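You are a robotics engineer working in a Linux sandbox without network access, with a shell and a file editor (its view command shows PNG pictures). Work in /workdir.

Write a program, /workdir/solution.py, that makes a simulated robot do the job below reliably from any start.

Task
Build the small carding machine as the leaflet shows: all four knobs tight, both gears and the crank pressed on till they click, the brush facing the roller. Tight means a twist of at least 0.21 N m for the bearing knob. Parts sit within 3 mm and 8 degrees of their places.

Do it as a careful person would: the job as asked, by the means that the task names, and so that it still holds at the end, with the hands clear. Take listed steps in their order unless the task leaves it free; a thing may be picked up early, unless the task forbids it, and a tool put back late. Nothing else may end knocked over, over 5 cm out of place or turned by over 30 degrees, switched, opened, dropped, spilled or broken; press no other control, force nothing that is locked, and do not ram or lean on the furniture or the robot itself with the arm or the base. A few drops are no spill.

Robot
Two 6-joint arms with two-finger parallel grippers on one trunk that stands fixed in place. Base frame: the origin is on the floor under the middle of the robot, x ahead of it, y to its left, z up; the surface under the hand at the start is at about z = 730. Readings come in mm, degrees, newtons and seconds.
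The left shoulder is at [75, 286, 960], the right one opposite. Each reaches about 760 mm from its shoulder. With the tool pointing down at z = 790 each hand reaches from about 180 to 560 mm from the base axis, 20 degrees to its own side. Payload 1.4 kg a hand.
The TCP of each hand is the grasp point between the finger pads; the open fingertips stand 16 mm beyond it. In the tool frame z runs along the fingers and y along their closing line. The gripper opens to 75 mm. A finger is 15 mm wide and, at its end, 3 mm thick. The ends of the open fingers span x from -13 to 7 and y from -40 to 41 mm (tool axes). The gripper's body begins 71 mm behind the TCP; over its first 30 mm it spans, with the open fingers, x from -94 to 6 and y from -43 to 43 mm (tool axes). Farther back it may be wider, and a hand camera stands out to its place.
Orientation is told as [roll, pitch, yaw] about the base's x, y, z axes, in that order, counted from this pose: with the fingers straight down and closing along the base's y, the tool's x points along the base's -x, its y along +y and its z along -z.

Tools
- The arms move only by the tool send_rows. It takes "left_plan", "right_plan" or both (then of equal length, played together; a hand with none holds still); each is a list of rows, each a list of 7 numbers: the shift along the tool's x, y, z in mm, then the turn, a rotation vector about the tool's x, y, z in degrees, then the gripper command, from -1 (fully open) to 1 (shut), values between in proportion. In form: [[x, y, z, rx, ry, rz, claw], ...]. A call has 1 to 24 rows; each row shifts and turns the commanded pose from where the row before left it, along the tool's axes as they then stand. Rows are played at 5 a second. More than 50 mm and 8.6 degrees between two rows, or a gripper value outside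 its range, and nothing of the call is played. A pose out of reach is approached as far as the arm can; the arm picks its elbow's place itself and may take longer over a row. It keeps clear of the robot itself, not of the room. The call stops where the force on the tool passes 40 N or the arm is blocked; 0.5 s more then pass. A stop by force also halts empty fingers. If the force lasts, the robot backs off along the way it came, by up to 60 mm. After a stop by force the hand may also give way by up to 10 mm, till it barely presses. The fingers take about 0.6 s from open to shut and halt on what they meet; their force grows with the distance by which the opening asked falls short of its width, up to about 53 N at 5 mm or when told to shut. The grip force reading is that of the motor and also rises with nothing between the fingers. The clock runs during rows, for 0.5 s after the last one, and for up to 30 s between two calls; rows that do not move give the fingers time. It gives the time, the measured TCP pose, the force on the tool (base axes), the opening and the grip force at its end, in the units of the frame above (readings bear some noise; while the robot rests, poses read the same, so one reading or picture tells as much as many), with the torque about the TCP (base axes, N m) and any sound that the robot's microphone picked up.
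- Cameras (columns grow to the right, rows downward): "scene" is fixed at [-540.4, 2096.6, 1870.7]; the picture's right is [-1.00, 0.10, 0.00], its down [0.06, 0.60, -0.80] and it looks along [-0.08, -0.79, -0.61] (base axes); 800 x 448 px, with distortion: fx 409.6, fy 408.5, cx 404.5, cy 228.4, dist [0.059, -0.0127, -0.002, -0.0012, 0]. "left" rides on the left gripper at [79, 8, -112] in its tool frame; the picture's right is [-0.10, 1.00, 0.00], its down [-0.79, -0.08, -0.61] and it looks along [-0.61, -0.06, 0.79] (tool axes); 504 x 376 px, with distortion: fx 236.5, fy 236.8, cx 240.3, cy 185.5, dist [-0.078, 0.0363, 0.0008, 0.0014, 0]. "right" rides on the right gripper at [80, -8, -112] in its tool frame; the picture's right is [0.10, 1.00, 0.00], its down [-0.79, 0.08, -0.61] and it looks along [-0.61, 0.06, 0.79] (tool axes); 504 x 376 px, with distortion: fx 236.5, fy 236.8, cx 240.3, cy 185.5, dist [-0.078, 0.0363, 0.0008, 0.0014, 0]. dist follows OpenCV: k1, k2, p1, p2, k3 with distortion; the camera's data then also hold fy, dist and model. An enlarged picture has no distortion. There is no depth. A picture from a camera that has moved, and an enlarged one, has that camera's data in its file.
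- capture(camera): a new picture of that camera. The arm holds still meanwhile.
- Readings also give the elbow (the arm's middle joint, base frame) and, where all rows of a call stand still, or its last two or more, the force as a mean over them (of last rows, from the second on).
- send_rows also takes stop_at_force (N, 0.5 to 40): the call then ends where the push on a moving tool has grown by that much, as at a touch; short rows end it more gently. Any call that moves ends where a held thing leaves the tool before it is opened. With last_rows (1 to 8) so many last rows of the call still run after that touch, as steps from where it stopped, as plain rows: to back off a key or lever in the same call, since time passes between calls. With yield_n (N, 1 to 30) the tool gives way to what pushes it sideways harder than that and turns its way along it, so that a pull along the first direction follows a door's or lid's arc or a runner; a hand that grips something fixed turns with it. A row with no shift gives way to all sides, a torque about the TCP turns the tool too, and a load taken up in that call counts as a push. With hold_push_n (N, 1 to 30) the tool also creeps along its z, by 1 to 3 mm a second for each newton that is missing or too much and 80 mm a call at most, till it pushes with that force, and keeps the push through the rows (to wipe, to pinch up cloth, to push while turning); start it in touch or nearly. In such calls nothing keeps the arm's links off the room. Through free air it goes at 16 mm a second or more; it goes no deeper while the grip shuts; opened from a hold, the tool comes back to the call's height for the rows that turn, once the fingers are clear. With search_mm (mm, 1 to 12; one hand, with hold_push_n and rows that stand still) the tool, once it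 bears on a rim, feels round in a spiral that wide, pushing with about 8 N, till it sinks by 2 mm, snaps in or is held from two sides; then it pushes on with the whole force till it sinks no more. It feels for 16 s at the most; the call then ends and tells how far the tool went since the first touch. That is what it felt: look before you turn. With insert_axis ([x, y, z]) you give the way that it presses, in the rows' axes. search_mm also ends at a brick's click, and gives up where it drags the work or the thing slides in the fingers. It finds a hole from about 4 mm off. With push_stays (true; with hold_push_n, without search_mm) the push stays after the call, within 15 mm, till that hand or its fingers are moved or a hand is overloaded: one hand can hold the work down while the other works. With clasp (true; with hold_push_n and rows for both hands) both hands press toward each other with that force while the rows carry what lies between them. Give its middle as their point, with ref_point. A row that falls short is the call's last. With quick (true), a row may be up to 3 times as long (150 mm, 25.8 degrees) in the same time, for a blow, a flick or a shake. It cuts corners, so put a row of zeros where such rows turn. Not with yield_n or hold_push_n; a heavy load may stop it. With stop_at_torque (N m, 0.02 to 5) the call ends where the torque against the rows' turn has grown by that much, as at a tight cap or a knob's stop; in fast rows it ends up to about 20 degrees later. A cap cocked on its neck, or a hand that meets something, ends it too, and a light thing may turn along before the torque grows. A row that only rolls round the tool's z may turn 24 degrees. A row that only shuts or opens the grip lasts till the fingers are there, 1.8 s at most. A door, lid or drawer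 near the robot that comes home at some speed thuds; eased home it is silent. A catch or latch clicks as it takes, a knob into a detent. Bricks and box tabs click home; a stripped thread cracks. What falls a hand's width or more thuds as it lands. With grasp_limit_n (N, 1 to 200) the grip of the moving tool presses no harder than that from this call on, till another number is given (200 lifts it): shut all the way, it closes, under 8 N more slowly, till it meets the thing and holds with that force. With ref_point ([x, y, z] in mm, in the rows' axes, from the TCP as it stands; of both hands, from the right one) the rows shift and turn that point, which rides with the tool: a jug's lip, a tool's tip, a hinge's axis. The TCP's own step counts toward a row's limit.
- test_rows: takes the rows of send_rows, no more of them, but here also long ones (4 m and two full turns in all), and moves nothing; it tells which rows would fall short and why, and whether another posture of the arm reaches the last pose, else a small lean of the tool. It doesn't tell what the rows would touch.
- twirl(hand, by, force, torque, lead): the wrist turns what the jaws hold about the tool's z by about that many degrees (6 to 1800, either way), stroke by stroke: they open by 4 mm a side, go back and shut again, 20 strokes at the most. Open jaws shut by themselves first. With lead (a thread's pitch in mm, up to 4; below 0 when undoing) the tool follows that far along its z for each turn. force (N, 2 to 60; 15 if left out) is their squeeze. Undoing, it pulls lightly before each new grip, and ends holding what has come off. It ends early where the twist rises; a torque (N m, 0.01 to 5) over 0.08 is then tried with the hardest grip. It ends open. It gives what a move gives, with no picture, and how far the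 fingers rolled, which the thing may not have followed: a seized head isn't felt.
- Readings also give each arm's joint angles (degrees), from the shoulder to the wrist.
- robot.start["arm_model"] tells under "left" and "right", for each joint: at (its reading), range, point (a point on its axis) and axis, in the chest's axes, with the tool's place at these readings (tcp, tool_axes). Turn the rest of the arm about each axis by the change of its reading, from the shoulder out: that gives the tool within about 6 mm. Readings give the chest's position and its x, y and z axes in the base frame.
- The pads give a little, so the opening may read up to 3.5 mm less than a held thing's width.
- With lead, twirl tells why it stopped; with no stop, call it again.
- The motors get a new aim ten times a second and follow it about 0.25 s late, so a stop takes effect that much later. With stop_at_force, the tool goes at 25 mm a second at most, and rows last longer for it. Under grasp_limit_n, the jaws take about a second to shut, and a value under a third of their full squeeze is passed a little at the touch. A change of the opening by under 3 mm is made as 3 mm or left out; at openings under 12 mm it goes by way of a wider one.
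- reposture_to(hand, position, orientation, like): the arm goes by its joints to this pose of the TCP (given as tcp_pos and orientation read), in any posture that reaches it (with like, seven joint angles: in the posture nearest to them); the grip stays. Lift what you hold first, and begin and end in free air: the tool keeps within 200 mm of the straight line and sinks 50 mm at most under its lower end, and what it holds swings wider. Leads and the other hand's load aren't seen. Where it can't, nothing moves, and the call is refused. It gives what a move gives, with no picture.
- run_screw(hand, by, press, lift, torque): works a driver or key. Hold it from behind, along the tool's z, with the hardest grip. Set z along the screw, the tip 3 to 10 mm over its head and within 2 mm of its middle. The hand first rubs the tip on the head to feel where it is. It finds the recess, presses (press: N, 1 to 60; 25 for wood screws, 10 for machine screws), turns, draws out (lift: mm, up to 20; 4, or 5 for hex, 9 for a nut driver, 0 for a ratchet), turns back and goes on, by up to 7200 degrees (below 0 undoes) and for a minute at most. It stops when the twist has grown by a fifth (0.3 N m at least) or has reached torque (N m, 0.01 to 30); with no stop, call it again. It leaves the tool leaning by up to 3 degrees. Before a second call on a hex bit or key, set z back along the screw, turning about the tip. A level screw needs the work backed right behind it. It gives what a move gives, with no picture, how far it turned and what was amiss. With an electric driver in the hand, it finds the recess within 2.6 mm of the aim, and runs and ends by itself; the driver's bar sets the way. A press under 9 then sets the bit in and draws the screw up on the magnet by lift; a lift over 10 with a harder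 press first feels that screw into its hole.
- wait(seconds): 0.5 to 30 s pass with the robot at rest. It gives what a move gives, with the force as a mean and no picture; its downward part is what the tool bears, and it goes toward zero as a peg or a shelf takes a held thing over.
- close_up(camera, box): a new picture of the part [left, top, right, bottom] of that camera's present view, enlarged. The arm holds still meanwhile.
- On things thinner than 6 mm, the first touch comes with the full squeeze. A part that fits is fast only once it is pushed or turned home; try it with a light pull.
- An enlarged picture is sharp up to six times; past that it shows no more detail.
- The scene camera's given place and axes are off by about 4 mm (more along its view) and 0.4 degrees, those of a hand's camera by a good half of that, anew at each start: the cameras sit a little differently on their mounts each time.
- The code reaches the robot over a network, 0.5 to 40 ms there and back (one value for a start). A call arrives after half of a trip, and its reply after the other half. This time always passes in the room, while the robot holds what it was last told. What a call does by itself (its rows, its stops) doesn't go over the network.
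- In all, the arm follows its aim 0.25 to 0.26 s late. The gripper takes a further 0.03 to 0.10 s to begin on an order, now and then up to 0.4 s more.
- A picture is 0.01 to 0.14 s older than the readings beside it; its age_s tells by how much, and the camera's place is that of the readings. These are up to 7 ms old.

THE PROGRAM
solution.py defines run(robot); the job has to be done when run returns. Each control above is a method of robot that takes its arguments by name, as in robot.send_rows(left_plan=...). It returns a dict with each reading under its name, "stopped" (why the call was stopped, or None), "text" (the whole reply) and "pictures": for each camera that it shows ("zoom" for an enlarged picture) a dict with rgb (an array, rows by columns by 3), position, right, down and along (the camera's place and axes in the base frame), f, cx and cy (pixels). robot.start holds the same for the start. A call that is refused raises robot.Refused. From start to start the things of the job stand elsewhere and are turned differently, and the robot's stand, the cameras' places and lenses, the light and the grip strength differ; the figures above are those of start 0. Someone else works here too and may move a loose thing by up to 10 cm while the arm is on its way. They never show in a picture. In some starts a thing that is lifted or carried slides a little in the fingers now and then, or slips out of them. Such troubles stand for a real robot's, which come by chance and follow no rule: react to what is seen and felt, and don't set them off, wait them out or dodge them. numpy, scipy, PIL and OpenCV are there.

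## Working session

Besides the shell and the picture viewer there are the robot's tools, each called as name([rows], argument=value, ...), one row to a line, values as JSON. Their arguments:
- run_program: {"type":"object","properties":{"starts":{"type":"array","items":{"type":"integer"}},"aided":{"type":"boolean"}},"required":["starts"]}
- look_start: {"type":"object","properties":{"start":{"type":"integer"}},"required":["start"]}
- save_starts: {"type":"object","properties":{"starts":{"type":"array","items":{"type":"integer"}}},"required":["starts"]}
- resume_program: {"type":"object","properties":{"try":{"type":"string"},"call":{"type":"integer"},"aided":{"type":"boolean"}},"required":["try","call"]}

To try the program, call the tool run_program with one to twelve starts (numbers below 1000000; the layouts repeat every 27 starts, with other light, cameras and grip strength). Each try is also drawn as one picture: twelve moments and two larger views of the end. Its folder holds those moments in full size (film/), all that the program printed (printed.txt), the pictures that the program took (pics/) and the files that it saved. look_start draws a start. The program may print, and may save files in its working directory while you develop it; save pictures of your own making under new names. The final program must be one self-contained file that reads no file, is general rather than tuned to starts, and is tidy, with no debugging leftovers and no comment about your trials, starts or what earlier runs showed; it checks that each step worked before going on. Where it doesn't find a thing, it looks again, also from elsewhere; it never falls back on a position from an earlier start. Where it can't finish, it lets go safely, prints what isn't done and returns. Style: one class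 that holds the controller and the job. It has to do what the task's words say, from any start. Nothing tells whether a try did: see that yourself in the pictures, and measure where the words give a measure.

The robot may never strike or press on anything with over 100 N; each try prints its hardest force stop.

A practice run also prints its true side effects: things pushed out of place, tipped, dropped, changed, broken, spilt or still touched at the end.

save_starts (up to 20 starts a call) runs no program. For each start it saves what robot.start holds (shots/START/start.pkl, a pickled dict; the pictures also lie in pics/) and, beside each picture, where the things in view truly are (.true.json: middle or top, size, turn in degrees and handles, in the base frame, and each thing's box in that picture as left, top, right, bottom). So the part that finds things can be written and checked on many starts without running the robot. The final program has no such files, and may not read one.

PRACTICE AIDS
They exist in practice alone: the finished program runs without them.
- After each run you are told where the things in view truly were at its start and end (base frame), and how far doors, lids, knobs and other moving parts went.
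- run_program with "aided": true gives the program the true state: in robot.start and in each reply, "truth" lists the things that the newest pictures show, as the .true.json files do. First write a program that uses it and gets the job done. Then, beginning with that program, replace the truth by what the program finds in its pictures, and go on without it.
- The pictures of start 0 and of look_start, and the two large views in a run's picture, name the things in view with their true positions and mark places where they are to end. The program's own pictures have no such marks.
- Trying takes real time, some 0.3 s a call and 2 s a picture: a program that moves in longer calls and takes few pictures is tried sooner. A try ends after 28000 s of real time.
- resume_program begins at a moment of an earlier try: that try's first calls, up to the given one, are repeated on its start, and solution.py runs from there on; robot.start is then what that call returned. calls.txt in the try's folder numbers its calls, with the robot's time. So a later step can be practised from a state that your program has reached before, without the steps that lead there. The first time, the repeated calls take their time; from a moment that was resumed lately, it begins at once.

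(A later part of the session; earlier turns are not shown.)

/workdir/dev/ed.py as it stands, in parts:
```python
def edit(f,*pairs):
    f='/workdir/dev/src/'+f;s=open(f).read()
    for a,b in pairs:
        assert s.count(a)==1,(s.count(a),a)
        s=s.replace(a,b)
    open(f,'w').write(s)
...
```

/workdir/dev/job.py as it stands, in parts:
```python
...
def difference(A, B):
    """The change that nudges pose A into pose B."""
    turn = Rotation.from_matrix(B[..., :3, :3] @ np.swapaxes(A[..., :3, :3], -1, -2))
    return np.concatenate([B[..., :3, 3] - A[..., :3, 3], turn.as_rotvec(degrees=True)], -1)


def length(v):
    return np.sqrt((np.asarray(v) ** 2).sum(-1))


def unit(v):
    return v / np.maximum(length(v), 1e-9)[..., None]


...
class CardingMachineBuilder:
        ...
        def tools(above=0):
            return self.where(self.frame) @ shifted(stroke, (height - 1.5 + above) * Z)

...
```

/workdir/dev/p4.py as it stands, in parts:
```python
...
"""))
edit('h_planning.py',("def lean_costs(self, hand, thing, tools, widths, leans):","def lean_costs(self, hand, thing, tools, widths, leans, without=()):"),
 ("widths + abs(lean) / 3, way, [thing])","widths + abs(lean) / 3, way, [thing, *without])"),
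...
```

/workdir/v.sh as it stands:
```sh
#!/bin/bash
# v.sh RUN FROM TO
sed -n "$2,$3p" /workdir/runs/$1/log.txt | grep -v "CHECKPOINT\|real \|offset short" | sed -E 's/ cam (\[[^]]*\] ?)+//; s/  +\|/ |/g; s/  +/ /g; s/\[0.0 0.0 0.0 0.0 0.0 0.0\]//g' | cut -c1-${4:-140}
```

```bash
cd /workdir; grep -n "TROUBLE\|CHECKPOINT" runs/066_start153/log.txt | cut -c1-130 | awk '{printf "%s | ", $0} END{print ""}' | sed 's/CHECKPOINT/CP/g; s/  */ /g'; ./v.sh 066_start153 1 32 140; tail -22 runs/066_start153/log.txt | cut -c1-170; cat dev/src/i_screwing.py dev/src/i_tpress.py
```

```text
3: 320 453 CP large roller | 11: 331 466 TROUBLE stopped in row 1 (left hand): the held thing left the tool | 12: 331 466 CP t2 | 19: 338 482 CP large roller again | 54: 384 533 CP small roller | 112: 476 638 CP far cap | 163: 541 717 CP near cap | 211: 606 792 CP far left washer | 340: 755 1019 CP near left washer | 374: 791 1073 CP far right washer | 472: 916 1243 CP near right washer | 504: 952 1283 CP far left knob | 554:1001 1342 CP last | 
 320 453 > mount large roller
 320 453 plan large roller 31.0 left at[0.0 -35.5 14.3] z[0.0 0.0 -1.0]
 320 453 > grasp large roller
 322 456 fingers left 72 -> 71.8
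 325 461 settle left 0 miss [0.4 -0.8 2.8]
 326 461 look#69 l| frame 0.64/56 | large roller 0.69/119 [0.3 0.5 0.5 0.0 -0.2 -0.0]
 331 466 TROUBLE stopped in row 1 (left hand): the held thing left the tool
 331 466 > recover
 334 475 > find_frame
 336 478 look#70 l| frame 0.86/335 | large roller 0.32/49 [-0.0 0.0 0.1 -0.0 0.0 0.0]
 338 482 look#71 r| frame 0.83/355 | large roller 0.36/52 [0.0 0.0 0.1 0.0 0.1 0.0]
 338 482 frame at [-49.7 5.0 0.2 0.1 -0.3 30.6]
 338 482 plan large roller 33.3 left at[0.0 -33.9 25.5] z[0.0 0.3 -0.9]
 338 482 > grasp large roller
 339 487 fingers left 72 -> 71.8
 342 494 settle left 1 miss [-0.6 -0.6 2.5]
 343 494 look#72 l| frame 0.67/13 | large roller 0.56/104 [-7.0 0.5 0.0 0.0 0.3 -0.9]
 349 499 settle left 6 miss [0.0 0.4 1.2]
 350 499 look#73 l| frame 0.96/18 | large roller 0.49/98 [0.3 -0.2 0.1 -0.0 -0.2 -0.1]
 351 500 settle left 1 miss [-0.5 0.3 0.4]
 352 502 fingers left 0 -> 56.4
 353 507 drawn out large roller by [-1.4 0.7 73.0] F [-3.4 1.4 -4.8] lag -3.0
 354 507 look#74 l| frame 0.62/11 | large roller 0.83/79 [-3.1 -0.5 -5.4 1.0 -2.9 0.6]
 996  1338   look#196 lr cam [0.0 0.3 0.4] [0.0 0.0 0.2] | frame 0.86/154  | knob 0.80/79 [-0.3 -0.1 0.7 0.2 -1.9 -0.2]
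 996  1338   offset short [5.9] entry 13 aside [0.2]
 997  1339  > release knob frame
 998  1340   fingers left 38 -> 37.7
 999  1342  > review knob far left knob
1001  1342   look#197 lr cam [0.2 -0.9 0.1] [-0.1 0.1 0.1] | frame 0.79/174  | knob 0.80/79 [0.0 0.0 0.0 0.0 0.0 0.0]
1001  1342   trial ev 29.1 sup 0.91 par 0.91 at [0.5 0.5 0.4 0.3 -0.8 0.0]
1001  1342   trial ev 29.0 sup 0.91 par 0.91 at [0.1 0.0 5.9 -0.1 -0.7 0.0]
1001  1342   offset short [5.9] entry 13 aside [0.1]
1001  1342  > screw knob far left knob
1001  1342   File "/workdir/dev/job.py", line 1836, in dislike
    again = sum(12 * np.exp(-(length(difference(used[None], tools)) / 15) ** 2) for used in self.used_grips)
  File "/workdir/dev/job.py", line 1836, in <genexpr>
    again = sum(12 * np.exp(-(length(difference(used[None], tools)) / 15) ** 2) for used in self.used_grips)
                                     ~~~~~~~~~~^^^^^^^^^^^^^^^^^^^
  File "/workdir/dev/job.py", line 70, in difference
    turn = Rotation.from_matrix(B[..., :3, :3] @ np.swapaxes(A[..., :3, :3], -1, -2))
  File "scipy/spatial/transform/_rotation.pyx", line 1128, in scipy.spatial.transform._rotation.Rotation.from_matrix
ValueError: Expected `matrix` to have shape (3, 3) or (N, 3, 3), got (24, 36, 3, 3)

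1001  1342 real 802 {'send_rows': 517, 'close_up': 91}
1001  1342 CHECKPOINT last

    # ------------------------------------------------------------ screwing

    def best_stroke(self, thing, place):
        """The hand, and its tool poses on the frame, that turn a knob clockwise far and with ease."""
        grips, frame, options = GRIPS['knob'], self.where(self.frame), []
        tools = place.home @ grips.tool[grips.cost == 0].reshape(len(grips.turns), -1, 4, 4)
        for hand in SIDE:
            q, room = self.joints_for(hand, frame @ shifted(tools, np.outer([-2, 7, 35], Z)[:, None, None]))
            room = np.minimum(room[:2].min(0), room[2] + 3)
            free = room > 12
            for level in q[:2]:
                if free.any():
                    free[free] = self.clearance(hand, level[free], KNOB_OPENING, [thing], beyond=9) > 4
            each = np.where(free, strain(np.maximum(room, 12)), np.inf) + tools[..., 2, 2] + self.dislike(frame @ tools) / 2
            worst = np.maximum.accumulate([np.roll(each, k, 0) for k in range(16)])[2:]
            costs = worst + 24 / np.arange(2, 16)[:, None, None]
            steps, turn, grip = np.unravel_index(costs.argmin(), costs.shape)
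            options.append((costs.min(), hand, tools[turn, grip], 15 * (steps + 2)))
        cost, hand, first, sweep = min(options, key=lambda option: option[0])
        if np.isinf(cost):
            raise Trouble(f'no room to turn the {place.name}')
        turns = pose(R=spin(2, -np.linspace(0, sweep, 2 * sweep // 15 + 1)))
        return hand, place.home @ turns @ inverse(place.home) @ first, sweep

    def knob_height(self, thing, place, hand):
        """Measure how far a knob on its stud still is from its seat."""
        self.believe(thing, self.frame, shifted(place.home, self.offset(thing, place)[0] * Z), [0.2, 0.2, 1.5, 0.5, 0.5, 0.1])
        self.absorb(self.views_of(thing, [hand]))
        if thing.support < LIKELY:
            thing.checked = False
            raise Trouble(f'the {place.name} is not seen on its stud')
        return self.offset(thing, place)[0][0]

    def screw(self, thing, place):
        """Run a knob down its stud, stroke by stroke, till it takes the twist."""
        hand, stroke, sweep = self.best_stroke(thing, place)
        height, spot = self.offset(thing, place)[0][0], [8 * Z]

        def tools(above=0):
            return self.where(self.frame) @ shifted(stroke, (height - 1.5 + above) * Z)

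        self.rest(OTHER[hand])
        self.ready(hand, KNOB_OPENING)
        self.travel(hand, self.joints_for(hand, tools(30)[0])[0])
        for above in (26, 22):
            height = self.knob_height(thing, place, hand)
            self.settle(hand, tools(above)[0], spot, 2)
        for count in range(int(2 * 360 * place.rest / PITCH / sweep) + 5):
            if count % 4 == 1:
                height = self.knob_height(thing, place, hand)
            self.settle(hand, tools()[0], spot, 2.5, 0 * Z)
            turn, head = tools()[1:], self.where(thing)[:3, 3] + 27 * Z
            efforts = self.effort(hand, -FEEL * Z, head, self.joints_for(hand, turn)[0])
            if self.trace(hand, turn, np.r_[efforts[:-1], np.zeros((1, 6))], opening=0, stop_at_torque=TWIST):
                height = max(height - PITCH * sweep / 360, 0)
                thing.local = shifted(place.home, height * Z)
            else:
                resisted = 'torque' in (self.reading['stopped'] or '') and self.holds(hand, 28)
                self.fingers(hand, KNOB_OPENING)
                height = self.knob_height(thing, place, hand)
                if resisted and height < 0.8:
                    self.glide(hand, shifted(self.where(hand), 25 * Z))
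                    return
            reached = length(difference(tools(), self.aimed(hand)[None])).argmin()
            self.trace(hand, tools()[np.r_[reached:0:-2, 0]], opening=KNOB_OPENING, quick=True)
        raise Trouble(f'the {place.name} does not get tight')



    # ------------------------------------------------------------ pressing

    def bearings(self, hand, face, force, run=0.0, moving=()):
        """Tool poses on a face (z outward) whose fingertips bear on it either side of its middle, with their costs.

        The face gives way by run, and the things in moving go with it.
        """
        around, tilt = grid(np.arange(0, 360, 15), np.arange(-45, 46, 15))
        tips = np.c_[-6 * np.sign(tilt), 0 * tilt, 16 + 0 * tilt]
        tools = pose(R=spin(2, around) @ spin(1, 180 + tilt)) @ pose(-tips)
        near, way, widths = face @ pose(7 * Z) @ tools, face[:3, 2], np.full(len(tools), STRADDLE - SPARE)
        costs = np.maximum(self.hold_costs(hand, near, widths, 7 * way, ()),
                           self.hold_costs(hand, shifted(near, -(run + 3) * way), widths, 10 * way, moving))
        options = []
        for k in np.flatnonzero(np.isfinite(costs)):
            q = self.joints_for(hand, near[k])[0]
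            effort = self.effort(hand, -force * way, face[:3, 3], q)
            room = slack(self.as_read(hand, q) + effort)
            if room > 3:
                shapes = self.arm_shape(hand, q, STRADDLE), self.read_shape(hand, q, STRADDLE, effort)
                cost = costs[k] + np.abs(effort).max() / 1.5 + 40 / room
                options.append(SimpleNamespace(hand=hand, tool=tools[k], tip=tips[k], cost=cost, shapes=shapes))
        return sorted(options, key=lambda option: option.cost)[:30]

    def pair_of_bearings(self, top, thing, hub, run):
        """The best way for one hand to bear down on the face top while the other pushes on the face hub of a thing."""
        options = []
        for hand in SIDE:
            pushes = self.bearings(OTHER[hand], hub, PUSHES[0], run, [thing])
            for down, push in itertools.product(self.bearings(hand, top, HOLD_DOWN), pushes):
                true, seeming = (self.arms_gap(a[0][None], a[1], *b)[0] for a, b in zip(down.shapes, push.shapes))
                if true > 28:
                    options.append((down.cost + push.cost + max(25 - seeming, 0) / 2, down, push))
        if not options:
            raise Trouble('there is no room for both hands to press')
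        return min(options, key=lambda option: option[0])[1:]

    def bear(self, bearing, face, newtons):
        """The poses to command for a hand to push on a face, with one force for each row."""
        q = self.joints_for(bearing.hand, face @ bearing.tool)[0]
        efforts = np.outer(newtons, self.effort(bearing.hand, -face[:3, 2], face[:3, 3]))
        return forward(bearing.hand, self.aim_for(bearing.hand, q) + efforts)[0]

    def press(self, thing, place):
        """Push a part along its axle till it clicks, while the other hand holds the frame down by the nearest knob."""
        short = self.offset(thing, place)[0][0]
        knob = min((other for other in self.seats if other.kind == 'knob'),
                   key=lambda other: length(other.home[:3, 3] - place.home[:3, 3]))

        def top():
            return self.where(knob.part) @ pose(33 * Z)

        def hub(out=short):
            return self.target(place, out) @ pose(-place.spots[0], spin(1, -90))

        down, push = self.pair_of_bearings(top(), thing, hub(), short)
        self.rest(push.hand)
        for bearing, face in ((down, top), (push, hub)):
            self.ready(bearing.hand, STRADDLE)
            self.go_to(bearing.hand, self.joints_for(bearing.hand, face() @ pose(14 * Z) @ bearing.tool)[0])
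            self.absorb(self.views_of(thing, [bearing.hand]))
        for bearing, face in ((down, top), (push, hub)):
            self.settle(bearing.hand, face() @ bearing.tool, [bearing.tip], 1.2, face()[:3, 2], (6, 3))
        try:
            for force in PUSHES:
                self.glide(push.hand, hub(2) @ push.tool, 3)
                holding = np.interp(range(24), (-1, 5, 17, 23), (0, HOLD_DOWN, HOLD_DOWN, 0))
                pushing = np.interp(range(24), (4, 11, 12, 19), (0, force, force, 0))
                self.send({down.hand: self.bear(down, top(), holding), push.hand: self.bear(push, hub(2), pushing)})
                if self.clicked:
                    return
            raise Trouble(f'the {place.name} does not click')
        finally:
            for bearing, face in ((push, hub), (down, top)):
                self.ease(bearing.hand, face() @ pose(14 * Z) @ bearing.tool)
            self.loosen(self.frame, BUDGE)
```

```bash
cd /workdir/dev; export PYTHONPATH=/workdir/dev:$PYTHONPATH; python3 - <<'E'
from ed import *
edit('h_planning.py',("""        again = sum(12 * np.exp(-(length(difference(used[None], tools)) / 15) ** 2) for used in self.used_grips)
        return again + length(self.whim) + unit(tools[:, :3, 2] + 0.7 * tools[:, :3, 0]) @ self.whim
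""","""        again = sum(12 * np.exp(-np.square((tools - used) / [0.4, 0.4, 0.4, 15]).sum((-1, -2))) for used in self.used_grips)
        return again + length(self.whim) + unit(tools[..., :3, 2] + 0.7 * tools[..., :3, 0]) @ self.whim
"""))
E
cd ..; grep "frame at\|> drag\|> relocate" runs/066_start153/log.txt | cut -c1-80 | awk '{printf "%s | ", $0} END{print ""}' | sed 's/  */ /g'; ./full.sh 066_start153 far_left_knob
```

```text
 338 482 frame at [-49.7 5.0 0.2 0.1 -0.3 30.6] | 606 792 > relocate knob | 637 840 > drag | 657 870 frame at [-67.5 -4.9 0.2 0.1 -0.3 23.2] | 657 870 > drag | 678 901 frame at [-42.2 11.7 0.2 0.1 -0.4 11.3] | 678 901 > drag | 696 926 frame at [-50.4 8.2 0.2 0.1 -0.4 8.5] | 696 926 > drag | 716 958 frame at [-40.8 12.1 0.2 0.1 -0.4 4.4] | 791 1073 > drag | 812 1100 frame at [-28.1 14.9 0.2 0.0 -0.4 -0.8] | 812 1100 > drag | 833 1131 frame at [-42.1 12.3 0.1 0.0 -0.4 -5.5] | 833 1131 > drag | 853 1157 frame at [-29.3 11.2 0.1 -0.0 -0.4 -10.7] | 853 1157 > drag | 871 1184 frame at [-33.4 11.0 0.1 -0.0 -0.4 -11.9] | 
 952  1283  CHECKPOINT far left knob
/workdir/runs/066_start153
```

resume_program(try="066_start153", call=952)

```text
start 153: the program ran to its end; ended at 2477 s after 614 calls; force stops 0; side effects: none; picture: runs/067_start153/film.png
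truly, at the start (base frame, mm): feed chute middle [527.0, 253.0, 749.0], turned 17.0 degrees; bearing block middle [595.0, 478.0, 747.0], turned 0.0 degrees; bearing cap middle [595.0, -238.0, 746.0], turned 0.0 degrees; brass washer middle [460.0, 30.0, 749.0], turned -90.0 degrees; brass washer middle [460.0, -20.0, 749.0], turned -90.0 degrees; bearing block middle [547.0, 535.0, 747.0], turned 179.0 degrees; bearing cap middle [551.0, -333.0, 744.0], turned 12.0 degrees; brass washer middle [460.0, -70.0, 749.0], turned -90.0 degrees; brass washer middle [460.0, -120.0, 749.0], turned -90.0 degrees; large carding roller middle [667.0, 377.0, 798.0], turned -90.0 degrees; small carding roller middle [674.0, -143.0, 768.0], turned -90.0 degrees; packer brush middle [486.0, 77.0, 758.0], turned -31.0 degrees; batt pick middle [535.0, 125.0, 793.0], turned -90.0 degrees; bearing knob middle [562.0, 45.0, 752.0], turned 61.0 degrees; bearing knob middle [448.0, 372.0, 755.0], turned -30.0 degrees; bearing knob middle [413.0, 218.0, 746.0], turned 19.0 degrees
truly, at the end (base frame, mm): feed chute middle [671.0, 235.0, 797.0], turned -102.0 degrees; bearing block middle [607.0, 124.0, 813.0], turned -102.0 degrees; bearing cap middle [607.0, 124.0, 828.0], turned 78.0 degrees; brass washer middle [657.0, 221.0, 795.0], turned -19.0 degrees; brass washer middle [743.0, 69.0, 749.0], turned 59.0 degrees; bearing block middle [685.0, 107.0, 813.0], turned 78.0 degrees; bearing cap middle [685.0, 107.0, 828.0], turned 78.0 degrees; brass washer middle [618.0, 26.0, 763.0], turned -49.0 degrees; brass washer middle [739.0, 268.0, 741.0], turned -168.0 degrees; large carding roller middle [625.0, 79.0, 821.0], turned -103.0 degrees; small carding roller middle [649.0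, 157.0, 821.0], turned 78.0 degrees; packer brush middle [456.0, 278.0, 758.0], turned -33.0 degrees; batt pick middle [533.0, 125.0, 793.0], turned -90.0 degrees; bearing knob middle [586.0, 18.0, 855.0], turned 160.0 degrees; bearing knob middle [707.0, 214.0, 855.0], turned -10.0 degrees; bearing knob middle [628.0, 229.0, 855.0], turned -19.0 degrees
large gear: the place of the large gear is out of reach
large gear: the place of the large gear is out of reach
large gear: the place of the large gear is out of reach
large gear: the place of the large gear is out of reach
large gear: the place of the large gear is out of reach
large gear: the place of the large gear is out of reach
Stopped: the large gear could not be fitted.
Not done: large gear, small gear, crank, pick, brush
```

```bash
cd /workdir; ls; ls runs | tail -20; wc -l dev/src/*.py dev/job.py; cat dev/build.py
```

```text
dev
full.sh
kin0.py
mk.sh
pics
runs
shots
solution.py
start0
stitch.py
tab.py
v.sh
063_start126
063_start127
063_start128
063_start132
063_start81
064_start108
065_start134
065_start135
065_start137
065_start138
065_start140
065_start141
065_start143
065_start147
065_start152
065_start153
065_start155
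065_start157
066_start153
067_start153
   204 dev/src/a_geometry.py
   188 dev/src/b_shapes.py
   145 dev/src/c_kit.py
   110 dev/src/c_kit2.py
   188 dev/src/d_state.py
   306 dev/src/e_vision.py
   276 dev/src/f_finding.py
   389 dev/src/g_motion.py
   161 dev/src/h_planning.py
   350 dev/src/i_handling.py
    68 dev/src/i_screwing.py
    78 dev/src/i_tpress.py
    96 dev/src/i_udrag.py
   142 dev/src/j_job.py
  2701 dev/job.py
  5402 total
import glob,os
src=''.join(open(f).read() for f in sorted(glob.glob('/workdir/dev/src/*.py')))
open('/workdir/dev/job.py','w').write(src)
```

```bash
cd /workdir; cat dev/src/j_job.py
```

```text
    # ------------------------------------------------------------ the job

    def prepare(self):
        """Find the board, turning the arms to other sides if need be, and then the parts on it."""
        swings = [25, 50, 5]
        while not self.find_bench([self.snap(hand) for hand in SIDE]):
            if not swings:
                raise Trouble('the board is not to be seen')
            swing = swings.pop(0)
            for hand in SIDE:
                with contextlib.suppress(Trouble):
                    self.go_to(hand, self.rest_joints(hand) + swing * np.eye(6)[0])
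        for kind in LOOSE:
            self.add_thing(kind, self.bench, np.eye(4), np.ones(6))
        for hand in SIDE:
            self.rest(hand)
        self.survey()

    def choose(self, place):
        """The part that is in a hand or on the seat already, or else the one that is most easily brought there."""
        parts = [t for t in self.named(place.kind) if not any(t is other.part for other in self.seats)]
        if any(t.lost for t in parts):
            self.survey()
        parts = [t for t in parts if not t.lost]
        if not parts:
            raise Trouble(f'no {place.kind} is to be seen')
        for thing in sorted(parts, key=lambda t: not isinstance(t.parent, str)):
            if len(parts) == 1 or isinstance(thing.parent, str) or length(self.offset(thing, place)).max() < 70:
                return thing
        ends, grips = self.end_costs(parts[0], place), GRIPS[place.kind]
        return min(parts, key=lambda t: min((grips.cost + cost + np.minimum(ends[hand], 30)).min()
                                            for hand, cost in self.start_costs(t).items()))

    def mount(self, place):
        """Fill one seat of the leaflet, starting over after each trouble."""
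        self.clicked, self.used_grips = False, []
        for attempt in range(TRIES):
            self.whim = 2 * attempt * unit(self.random.normal(size=3))
            try:
                if attempt:
                    self.recover(attempt % 3 == 0)
                return self.fit_part(place)
            except Trouble as trouble:
                print(f'{place.name}: {trouble}')
        raise Trouble(f'the {place.name} could not be fitted')

    def fit_part(self, place):
        for arm in self.arms.values():
            if arm.load and arm.load.kind != place.kind:
                self.put_down(arm.load)
        self.stage(place)
        if place.axle is not None and not any(arm.load for arm in self.arms.values()):
            self.vacate([(FORECOURT, self.where(self.frame))])
        thing = self.choose(place)
        self.make_sure(thing)
        if not isinstance(thing.parent, str) and length(self.offset(thing, place)).max() < 7 and not self.is_on(thing, place):
            with contextlib.suppress(Trouble):
                self.review(thing, place, [])
        if not self.is_on(thing, place):
            self.fetch(thing, place)
            self.review(thing, place, self.set_on(thing, place))
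        if place.kind == 'knob':
            self.screw(thing, place)
        if place.axle is not None and not self.clicked:
            self.press(thing, place)
        self.fasten(thing, place)

    def fasten(self, thing, place):
        """Count a part as mounted: from now on it rides on the frame, on its seat."""
        doubt = [0.9, 0.4, 0.2, 0.1, 0.1, 0.3] if 'roller' in place.kind else [0.4, 0.4, 0.2, 0.3, 0.3, 0.3]
        self.believe(thing, self.frame, inverse(self.where(self.frame)) @ self.target(place), doubt)
        place.part = thing

    def withdraw(self, hand):
        """Take a hand back, letting go of all but its load. A load that has gone is looked for below where it was."""
        arm, thing = self.arms[hand], self.arms[hand].load
        if thing and not self.holds(hand, arm.width):
            arm.load, thing.lost, thing.checked = None, True, False
            below = self.heights()(thing.model, self.where(thing)[None], np.ones(1, int))[0]
            self.believe(thing, self.bench, inverse(self.where(self.bench)) @ below, np.ones(6))
        if not arm.load and arm.claw == 1:
            self.fingers(hand, self.opening(hand) + SPARE)
        self.rest(hand)

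    def recover(self, afresh):
        """After a trouble, get the hands clear and look at what was near them; afresh, a held part is laid down too."""
        tools = np.array([self.where(hand)[:3, 3] for hand in SIDE])
        near = [t for t in self.loose_parts() if distance(t.model, carry(inverse(self.where(t)), tools)).min() < 80]
        for hand in SIDE:
            with contextlib.suppress(Trouble):
                self.withdraw(hand)
        self.find_frame()
        for thing in near:
            thing.checked = False
            self.make_sure(thing)
        for arm in self.arms.values():
            if arm.load and afresh:
                self.put_down(arm.load)

    def check(self):
        """Look the machine over. A seat whose part only rests on it, and has gone, counts as empty again."""
        self.match(self.find_frame(), self.with_riders(self.frame))
        for place in self.seats:
            thing = place.part
            if place.kind in ('chute', 'pick', 'brush') and thing.mass > 10 and thing.support < 0.4:
                place.part, thing.checked = None, False
                self.make_sure(thing)
                if self.is_on(thing, place):
                    self.fasten(thing, place)

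    def clear_away(self):
        """Lay down whatever is still held and take both hands back."""
        for hand, arm in self.arms.items():
            for _ in range(3):
                with contextlib.suppress(Trouble):
                    self.withdraw(hand)
                    if arm.load:
                        self.put_down(arm.load)
                        self.rest(hand)

    def build(self):
        """Work through the leaflet, and tell what came of it."""
        try:
            self.prepare()
            for _ in range(2):
                for place in self.seats:
                    if place.part is None:
                        self.mount(place)
                self.check()
                if all(place.part for place in self.seats):
                    break
        except Trouble as trouble:
            print(f'Stopped: {trouble}.')
        self.clear_away()
        missing = [place.name for place in self.seats if place.part is None]
        print('Not done: ' + ', '.join(missing) if missing else 'The carding machine is built.')


def run(robot):
    CardingMachineBuilder(robot).build()
```

```bash
cd /workdir; ls runs/067_start153 runs/067_start153/film | head -40; grep -n "TROUBLE\|CHECKPOINT" runs/067_start153/log.txt; tail -30 runs/067_start153/printed.txt; head -5 runs/067_start153/calls.txt; tail -3 runs/067_start153/calls.txt
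```

```text
runs/067_start153:
calls.txt
cp_far_left_knob.pkl
cp_far_right_knob.pkl
cp_large_gear.pkl
cp_large_gear_again.pkl
cp_last.pkl
cp_near_left_knob.pkl
cp_near_right_knob.pkl
cp_t3.pkl
film
film.png
log.txt
o
pics
plays.pkl
printed.txt
solution.py

runs/067_start153/film:
00_453s.png
01_537s.png
02_630s.png
03_738s.png
04_861s.png
05_1018s.png
06_1193s.png
07_1396s.png
08_1630s.png
09_1908s.png
10_2227s.png
11_2477s.png
3: 952  1283  CHECKPOINT far left knob
100:1097  1548  CHECKPOINT far right knob
207:1253  1834  CHECKPOINT near left knob
289:1370  2061  CHECKPOINT near right knob
364:1483  2285  CHECKPOINT large gear
405:1524  2353  CHECKPOINT large gear again
419:1534  2382  CHECKPOINT large gear again
433:1544  2410  CHECKPOINT large gear again
447:1554  2439  CHECKPOINT large gear again
461:1564  2468  CHECKPOINT large gear again
464:1564  2468  TROUBLE the large gear could not be fitted
465:1564  2468  CHECKPOINT t3
468:1566  2477 CHECKPOINT last
large gear: the place of the large gear is out of reach
large gear: the place of the large gear is out of reach
large gear: the place of the large gear is out of reach
large gear: the place of the large gear is out of reach
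large gear: the place of the large gear is out of reach
large gear: the place of the large gear is out of reach
Stopped: the large gear could not be fitted.
Not done: large gear, small gear, crank, pick, brush
1 0.1 s close_up
2 0.1 s close_up
3 4.7 s send_rows
4 6.5 s send_rows
5 8.2 s send_rows
1564 2467.7 s close_up
1565 2473.4 s send_rows
1566 2476.7 s send_rows
```

```bash
cd /workdir; cat dev/src/a_geometry.py dev/src/d_state.py
```

```text
"""Builds the small carding machine with two arms and their hand cameras.

Every thing on the bench is described by boxes and rods. A Kalman filter fits their edges to the
pictures, and so keeps both the places of the things and the errors of the arms' readings up to date.
Grips and paths are chosen against the same shapes. Lengths are in mm, angles in degrees.
"""
import contextlib
import itertools
import re
from types import SimpleNamespace

import cv2
import numpy as np
from scipy.ndimage import gaussian_filter1d, maximum_filter1d, uniform_filter
from scipy.spatial import ConvexHull
from scipy.spatial.distance import cdist
from scipy.spatial.transform import Rotation

X, Y, Z = np.eye(3)
DOWN = np.diag([-1.0, 1.0, -1.0])
CUBE = np.array(list(itertools.product((-1.0, 1.0), repeat=3)))


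# ---------------------------------------------------------------- poses

def spin(axis, degrees):
    """Rotation matrices about coordinate axis 0, 1 or 2."""
    angle = np.radians(degrees)
    i, j = (axis + 1) % 3, (axis + 2) % 3
    R = np.zeros(np.shape(angle) + (3, 3))
    R[..., axis, axis] = 1
    R[..., i, i] = R[..., j, j] = np.cos(angle)
    R[..., j, i] = np.sin(angle)
    R[..., i, j] = -np.sin(angle)
    return R


def pose(p=(0, 0, 0), R=np.eye(3)):
    T = np.zeros(np.broadcast_shapes(np.shape(p)[:-1], np.shape(R)[:-2]) + (4, 4))
    T[..., :3, :3], T[..., :3, 3], T[..., 3, 3] = R, p, 1
    return T


def inverse(T):
    R = np.swapaxes(T[..., :3, :3], -1, -2)
    return pose(-(R @ T[..., :3, 3:])[..., 0], R)


def carry(T, points):
    """Points (n, 3) moved by one pose or by a stack of poses."""
    return np.asarray(points, float) @ np.swapaxes(T[..., :3, :3], -1, -2) + T[..., None, :3, 3]


def turning(vector):
    return Rotation.from_rotvec(vector, degrees=True).as_matrix()


def nudged(T, change):
    """The pose shifted by change[:3] and turned about its own origin by change[3:]."""
    change = np.asarray(change, float)
    return pose(T[..., :3, 3] + change[..., :3], turning(change[..., 3:]) @ T[..., :3, :3])


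def shifted(T, shift):
    return pose(T[..., :3, 3] + shift, T[..., :3, :3])


def difference(A, B):
    """The change that nudges pose A into pose B."""
    turn = Rotation.from_matrix(B[..., :3, :3] @ np.swapaxes(A[..., :3, :3], -1, -2))
    return np.concatenate([B[..., :3, 3] - A[..., :3, 3], turn.as_rotvec(degrees=True)], -1)


def length(v):
    return np.sqrt((np.asarray(v) ** 2).sum(-1))


def unit(v):
    return v / np.maximum(length(v), 1e-9)[..., None]


def grid(*values):
    return [g.ravel() for g in np.meshgrid(*values, indexing='ij')]


def twists(origin, axes=np.eye(3)):
    """Columns: motion at the base origin for unit shifts along, then unit turns about, the axes."""
    turns = np.radians(axes.T)
    return np.block([[axes, np.cross(origin, turns).T], [np.zeros((3, 3)), turns.T]])


# ---------------------------------------------------------------- arms

SIDE = {'left': 1, 'right': -1}
OTHER = {'left': 'right', 'right': 'left'}
JOINT_LOW = np.array([-148, -88, 2, -88, 2, -118.0])
JOINT_HIGH = np.array([173, 118, 175, 88, 178, 118.0])
SHOULDER = np.array([60, 300, 960.0])
SHOULDER_OUT, UPPER_ARM, FOREARM, WRIST = 20, 264, np.array([245, 0, 60.0]), 74
WRIST_TO_TCP = np.array([44, 0, 166.3])
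FULL_OPENING = 75
STIFFNESS = np.radians([80, 80, 80, 10, 10, 10])  # N m for each degree that a joint is held off its aim


def forward(hand, q):
    """Tool poses for joint angles (..., 6), with a point on each joint's axis and those axes."""
    side, q = SIDE[hand], np.moveaxis(np.asarray(q, float), -1, 0)
    swing = spin(2, -side * q[0])
    upper = swing @ spin(1, q[1])
    fore = upper @ spin(1, q[2] - 90)
    pitch = fore @ spin(1, q[3])
    yaw = pitch @ spin(2, side * (q[4] - 90))
    R = yaw @ spin(0, -side * q[5]) @ spin(1, 90)
    base = SHOULDER * [1, side, 1] + 0 * swing[..., 0]
    shoulder = base + SHOULDER_OUT * swing[..., 0]
    elbow = shoulder + UPPER_ARM * upper[..., 2]
    wrist = elbow + fore @ FOREARM
    centre = wrist + WRIST * pitch[..., 0]
    points = np.stack([base, shoulder, elbow, wrist, centre, centre], -2)
    across = swing[..., 1]
    axes = np.stack([-side * swing[..., 2], across, across, across, side * pitch[..., 2], -side * yaw[..., 0]], -2)
    return pose(centre + R @ WRIST_TO_TCP, R), points, axes


def backward(hand, T):
    """Joint angles for tool poses, and how much room (about mm) is left to the limits of the arm."""
    side, R = SIDE[hand], T[..., :3, :3]
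    centre = T[..., :3, 3] - R @ WRIST_TO_TCP - SHOULDER * [1, side, 1]
    swing = np.degrees(np.arctan2(centre[..., 1], centre[..., 0]))
    M = spin(2, -swing) @ R @ spin(1, -90)
    pitch = np.arctan2(-M[..., 2, 0], M[..., 0, 0])
    yaw = np.degrees(np.arcsin(np.clip(M[..., 1, 0], -1, 1)))
    roll = np.degrees(np.arctan2(-M[..., 1, 2], M[..., 1, 1]))
    out = length(centre[..., :2]) - SHOULDER_OUT - WRIST * np.cos(pitch)
    up = centre[..., 2] + WRIST * np.sin(pitch)
    span, a, b = np.hypot(out, up), UPPER_ARM, length(FOREARM)
    lean = np.degrees(np.arctan2(out, up) - np.arccos(np.clip((a * a + span ** 2 - b * b) / (2 * a * span), -1, 1)))
    bend = np.degrees(np.arccos(np.clip((span ** 2 - a * a - b * b) / (2 * a * b), -1, 1))
                      + np.arctan2(FOREARM[2], FOREARM[0]))
    q = np.stack([-side * swing, lean, bend, np.degrees(pitch) - lean - bend + 90, 90 + side * yaw, -side * roll], -1)
    return q, np.minimum(a + b - span, slack(q))


def slack(q):
    """How much room (about mm) joint angles leave to the stretched arm and to the joints' limits."""
    free = np.minimum(q - JOINT_LOW, JOINT_HIGH - q) - [6, 6, 0, 6, 20, 6]
    bend = np.radians(q[..., 2]) - np.arctan2(FOREARM[2], FOREARM[0])
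    return np.minimum((UPPER_ARM + length(FOREARM)) * (1 - np.cos(np.maximum(bend, 0) / 2)), 4 * free.min(-1))


def strain(room):
    """The cost of working with little room: an arm that is nearly stretched follows its aim badly."""
    return 25 / room + (19 / room) ** 4


def weight_torques(hand, q):
    """Rough torque (N m) of the arm's own weight about each joint."""
    tool, points, axes = forward(hand, q)
    links = (points[..., 1:5, :] + points[..., 2:6, :]) / 2
    centres = np.concatenate([links, carry(tool, [[-35, 0, -90]])], -2)
    newtons = np.array([14, 10, 4.5, 4, 7.0])
    beyond = np.arange(5) >= np.arange(6)[:, None] - 1
    arms = ((centres[..., None, :, :] - points[..., None, :]) * (newtons * beyond)[..., None]).sum(-2)
    return (np.cross(arms, -Z) * axes).sum(-1) / 1000


def hand_outline(opening):
    """Convex pieces of a hand in its tool frame, as corner points."""
    finger = np.array([[7.5, 0, 17], [7.5, 4, 17], [-7.5, 0, 17], [-7.5, 4, 17], [8, 0, -66], [8, 27, -66],
                       [8, 25, -48], [-58, 0, -41], [-58, 20, -41], [-58, 0, -66]]) + [0, opening / 2 - 0.5, 0]
    knuckle = np.array(list(itertools.product((-95, -50), (opening / 2 - 12, opening / 2 + 20), (-52, -66))))
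    body = np.array(list(itertools.product((-95, 8), (-48, 48), (-62, -100))))
    return [finger, finger * [1, -1, 1], knuckle, knuckle * [1, -1, 1], body]


def hand_spheres():
    """Spheres (x, y, z, radius, finger side) that fill a shut hand in its tool frame."""
    rows = [(14, 1.8, (-5, 0, 5)), (7, 2.4, (-10, -3, 4.5)), (-1, 3.2, (-17, -7, 4)), (-10, 4.2, (-24, -15, -6, 3)),
            (-22, 6.5, (-33, -21, -10, 1)), (-36, 9.5, (-43, -28, -14, -2)), (-52, 12.5, (-50, -35, -20, -5))]
    spheres = [(x, side * r, z, r, side) for z, r, xs in rows for x in xs for side in (1, -1)]
    spheres += [(x, side * 6, -63, 13, side) for x in (-82, -66) for side in (1, -1)]
    spheres += [(x, y, -78, 16, 0) for x in (-79, -55, -31, -8) for y in (-29, 0, 29)]
    spheres += [(-44, 0, z, 32, 0) for z in (-110, -140, -170, -195)] + [(-81, 0, -102, 19, 0)]
    spheres += [(x, 0, -125, 12, 0) for x in (0, 20, 40, 60)] + [(89, y, -122, 17, 0) for y in (-8, 8)]
    return np.array(spheres, float)


HAND_SPHERES = hand_spheres()


def hand_centres(opening):
    return HAND_SPHERES[:, :3] + np.multiply.outer(opening, HAND_SPHERES[:, 4:] * Y / 2)


def arm_spheres(hand, q):
    """Centres and radii of spheres round the links, from the wrist back to the shoulder."""
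    _, points, axes = forward(hand, q)
    shoulder, elbow, wrist, centre = (points[..., k, :] for k in (1, 2, 3, 4))
    centres = [centre + 72 * SIDE[hand] * axes[..., 4, :]] + [wrist + s * (centre - wrist) for s in (0, 0.6)]
    centres += [wrist + s * (elbow - wrist) for s in (0.25, 0.5, 0.75, 1)]
    centres += [elbow + s * (shoulder - elbow) for s in (0.25, 0.5, 0.75)]
    return np.stack(centres, -2), np.array([44, 44, 44, 42, 45, 50, 55, 50, 50, 50.0])


# ---------------------------------------------------------------- the controller and the job

# An arm's part of the filter state: joint offsets, joint flex per N m, arm mount, camera mount, and what holds
# for the present posture only: the joints' play and a shift of the tool.
OFFSET, FLEX, BASE, MOUNT, PLAY, SHIFT = (slice(k, k + 6) for k in range(0, 36, 6))
PASSING = slice(PLAY.start, None)
USUAL_FLEX = np.array([0, 0.05, 0.05, 0.5, 0.7, 0.7])
ARM_DOUBT = np.r_[[1.5, 1.5, 1.5, 3, 3, 3], 0.4 * USUAL_FLEX + 0.001, [3.0] * 3, [1.2] * 3, [1.6] * 3, [0.3] * 3,
                  [0.1, 0.07, 0.07, 0.13, 0.13, 0.15], [1.1] * 3]

TRIES = 6  # how often a seat is tried before the job is given up
FOUND = 0.55  # the share of its edges that must show for a thing to count as seen
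LIKELY = 0.45  # the share that is enough where the thing is expected
FAINT = 0.35  # the share that is enough for a part that the fingers feel, which is often in their shadow
GLARE = 205  # from this brightness on, metal and light wood show no colour
SLIP = np.array([1.2, 0.15, 1.2, 0.4, 2.5, 0.4])  # how a held part may have moved in the fingers between two looks
BUDGE = np.array([0.6, 0.6, 0, 0, 0, 0.15])  # how the frame may have moved after a touch


class Trouble(Exception):
    """A step did not go as planned."""


class CardingMachineBuilder:
    def __init__(self, robot):
        self.robot = robot
        self.reading = robot.start
        self.random = np.random.default_rng(0)
        self.things = []
        self.seats = leaflet()
        self.clicked = False
        self.whim = np.zeros(3)
        self.used_grips = []
        self.cov = np.zeros((0, 0))
        self.arms = {}
        for hand in SIDE:
            lens = robot.start['pictures'][hand]
            read = self.read_pose(hand)
            self.arms[hand] = SimpleNamespace(
                slot=self.new_slot(ARM_DOUBT), errors=np.zeros(len(ARM_DOUBT)), lens=lens, gain=np.ones(3),
                mount=inverse(read) @ self.picture_pose(lens), aim=read, sag=np.zeros(6), claw=-1.0, load=None,
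                width=0.0, joints=self.read_joints(hand))
        self.bench = self.add_thing('bench', None, np.eye(4), [25, 30, 3, 0.1, 0.1, 3])
        self.frame = self.add_thing('frame', self.bench, FRAME_HOME, [1, 1, 0.1, 0.05, 0.05, 0.3])
        for kind, place in HOLDERS:
            self.add_thing(kind, self.bench, pose(place), [0.7, 0.7, 0.3, 1, 1, 1])

    # ------------------------------------------------------------ what is believed

    def new_slot(self, doubt):
        start = len(self.cov)
        self.cov = np.pad(self.cov, (0, len(doubt)))
        self.cov[start:, start:] = np.diag(np.square(doubt))
        return slice(start, len(self.cov))

    def add_thing(self, kind, parent, local, doubt):
        """Enter a thing that rides on parent: a thing, a hand's name, or None for the room."""
        thing = SimpleNamespace(kind=kind, model=MODELS[kind], parent=parent, local=local, slot=self.new_slot(doubt),
                                lost=True, checked=True, left_at=None, support=0.0, mass=0.0, evidence=0.0,
                                margin=0.0, parallax=0.0)
        self.things.append(thing)
        return thing

    def believe(self, thing, parent, local, doubt):
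        """Replace what is known of a thing's place."""
        thing.parent, thing.local, thing.lost = parent, local, False
        self.cov[thing.slot] = self.cov[:, thing.slot] = 0
        self.loosen(thing, doubt)

    def loosen(self, thing, doubt, pivot=None, blind=0 * Z):
        """Add doubt along and about the parent's axes, but little along the direction blind.

        The turns are about the pivot or the thing's origin.
        """
        spread = np.diag(np.array(doubt, float))
        spread[:3] -= 0.8 * np.outer(blind, blind) @ spread[:3]
        if pivot is not None:
            spread[:3, 3:] = np.cross(np.radians(spread[3:, 3:]), thing.local[:3, 3] - pivot).T
        self.cov[thing.slot, thing.slot] += spread @ spread.T

    def mistrust(self, hand):
        """Allow for the tool standing much farther from its readings than is usual."""
        entries = np.arange(len(self.cov))[self.arms[hand].slot][PASSING]
        self.cov[entries, entries] += np.square(4 * ARM_DOUBT[PASSING])

    def read_pose(self, hand):
        R = Rotation.from_euler('xyz', self.reading[hand + '_orientation'], degrees=True).as_matrix()
        return pose(self.reading[hand + '_tcp_pos'], R @ DOWN)

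    def read_joints(self, hand):
        return np.delete(self.reading[hand + '_joint angles'], 2)

    def opening(self, hand):
        return self.reading[hand + '_width']

    @staticmethod
    def picture_pose(picture):
        u, _, vt = np.linalg.svd(np.column_stack([picture['right'], picture['down'], picture['along']]))
        return pose(picture['position'], u @ vt)

    def joint_error(self, hand, q):
        errors = self.arms[hand].errors
        return errors[OFFSET] + errors[PLAY] + (USUAL_FLEX + errors[FLEX]) * weight_torques(hand, q)

    def base_error(self, hand):
        shoulder, errors = pose(SHOULDER * [1, SIDE[hand], 1]), self.arms[hand].errors
        return shifted(nudged(shoulder, errors[BASE]), errors[SHIFT]) @ inverse(shoulder)

    def tool_at(self, hand, q):
        return self.base_error(hand) @ forward(hand, q)[0]

    def joints_for(self, hand, tools):
        """True joint angles for true tool poses, and the room that is left, also to what the robot reads.

        An arm whose wrist reads far off needs more room to follow its aim.
        """
        q, room = backward(hand, inverse(self.base_error(hand)) @ tools)
        offsets = self.arms[hand].errors[OFFSET]
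        return q, np.minimum(room, slack(q - offsets)) - max(offsets[3] - 3, 0)

    def joints(self, hand):
        q = self.read_joints(hand)
        return q + self.joint_error(hand, q)

    def where(self, what):
        """The true pose of a thing or of a hand's tool."""
        if what is None:
            return np.eye(4)
        if isinstance(what, str):
            read, true = forward(what, [self.read_joints(what), self.joints(what)])[0]
            return self.base_error(what) @ true @ inverse(read) @ self.read_pose(what)
        return self.where(what.parent) @ what.local

    def sensitivity(self, what):
        """How a thing or a tool moves with each entry of the filter state, as twists."""
        M = np.zeros((6, len(self.cov)))
        if isinstance(what, str):
            _, points, axes = forward(what, self.joints(what))
            each = np.radians(np.c_[np.cross(points, axes), axes]).T
            flex = each * weight_torques(what, self.read_joints(what))
            M[:, self.arms[what].slot] = np.c_[each, flex, twists(points[0]), np.zeros((6, 6)), each, np.eye(6, 3)]
        elif what is not None:
            parent = self.where(what.parent)
            M = self.sensitivity(what.parent)
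            M[:, what.slot] = twists((parent @ what.local)[:3, 3], parent[:3, :3])
        return M

    def camera(self, hand):
        arm = self.arms[hand]
        return self.where(hand) @ nudged(arm.mount, arm.errors[MOUNT])

    def camera_sensitivity(self, hand):
        M = self.sensitivity(hand)
        M[:, self.arms[hand].slot][:, MOUNT] = twists(self.camera(hand)[:3, 3], self.where(hand)[:3, :3])
        return M

    def correct(self, change):
        for arm in self.arms.values():
            arm.errors = arm.errors + change[arm.slot]
        for thing in self.things:
            if change[thing.slot].any():
                thing.local = nudged(thing.local, change[thing.slot])

    def snapshot(self):
        return self.cov.copy(), [a.errors for a in self.arms.values()], [t.local for t in self.things]

    def restore(self, snapshot):
        self.cov = snapshot[0].copy()
        for arm, errors in zip(self.arms.values(), snapshot[1]):
            arm.errors = errors
        for thing, local in zip(self.things, snapshot[2]):
            thing.local = local

    def take_reading(self, reply):
        """Keep a move's readings. What was learned for one posture fades as the joints turn."""
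        self.reading = reply
        self.clicked |= 'snap' in reply.get('heard', '')
        for hand, arm in self.arms.items():
            q = self.read_joints(hand)
            travel = np.abs(q - arm.joints)
            keep = np.exp(-np.r_[travel / 6 + travel.max() / 30, [travel[:3].max() / 60] * 3])
            entries = np.arange(len(self.cov))[arm.slot][PASSING]
            arm.joints, arm.errors = q, arm.errors.copy()
            arm.errors[PASSING] *= keep
            self.cov[entries] *= keep[:, None]
            self.cov[:, entries] *= keep
            self.cov[entries, entries] += (1 - keep ** 2) * ARM_DOUBT[PASSING] ** 2
```

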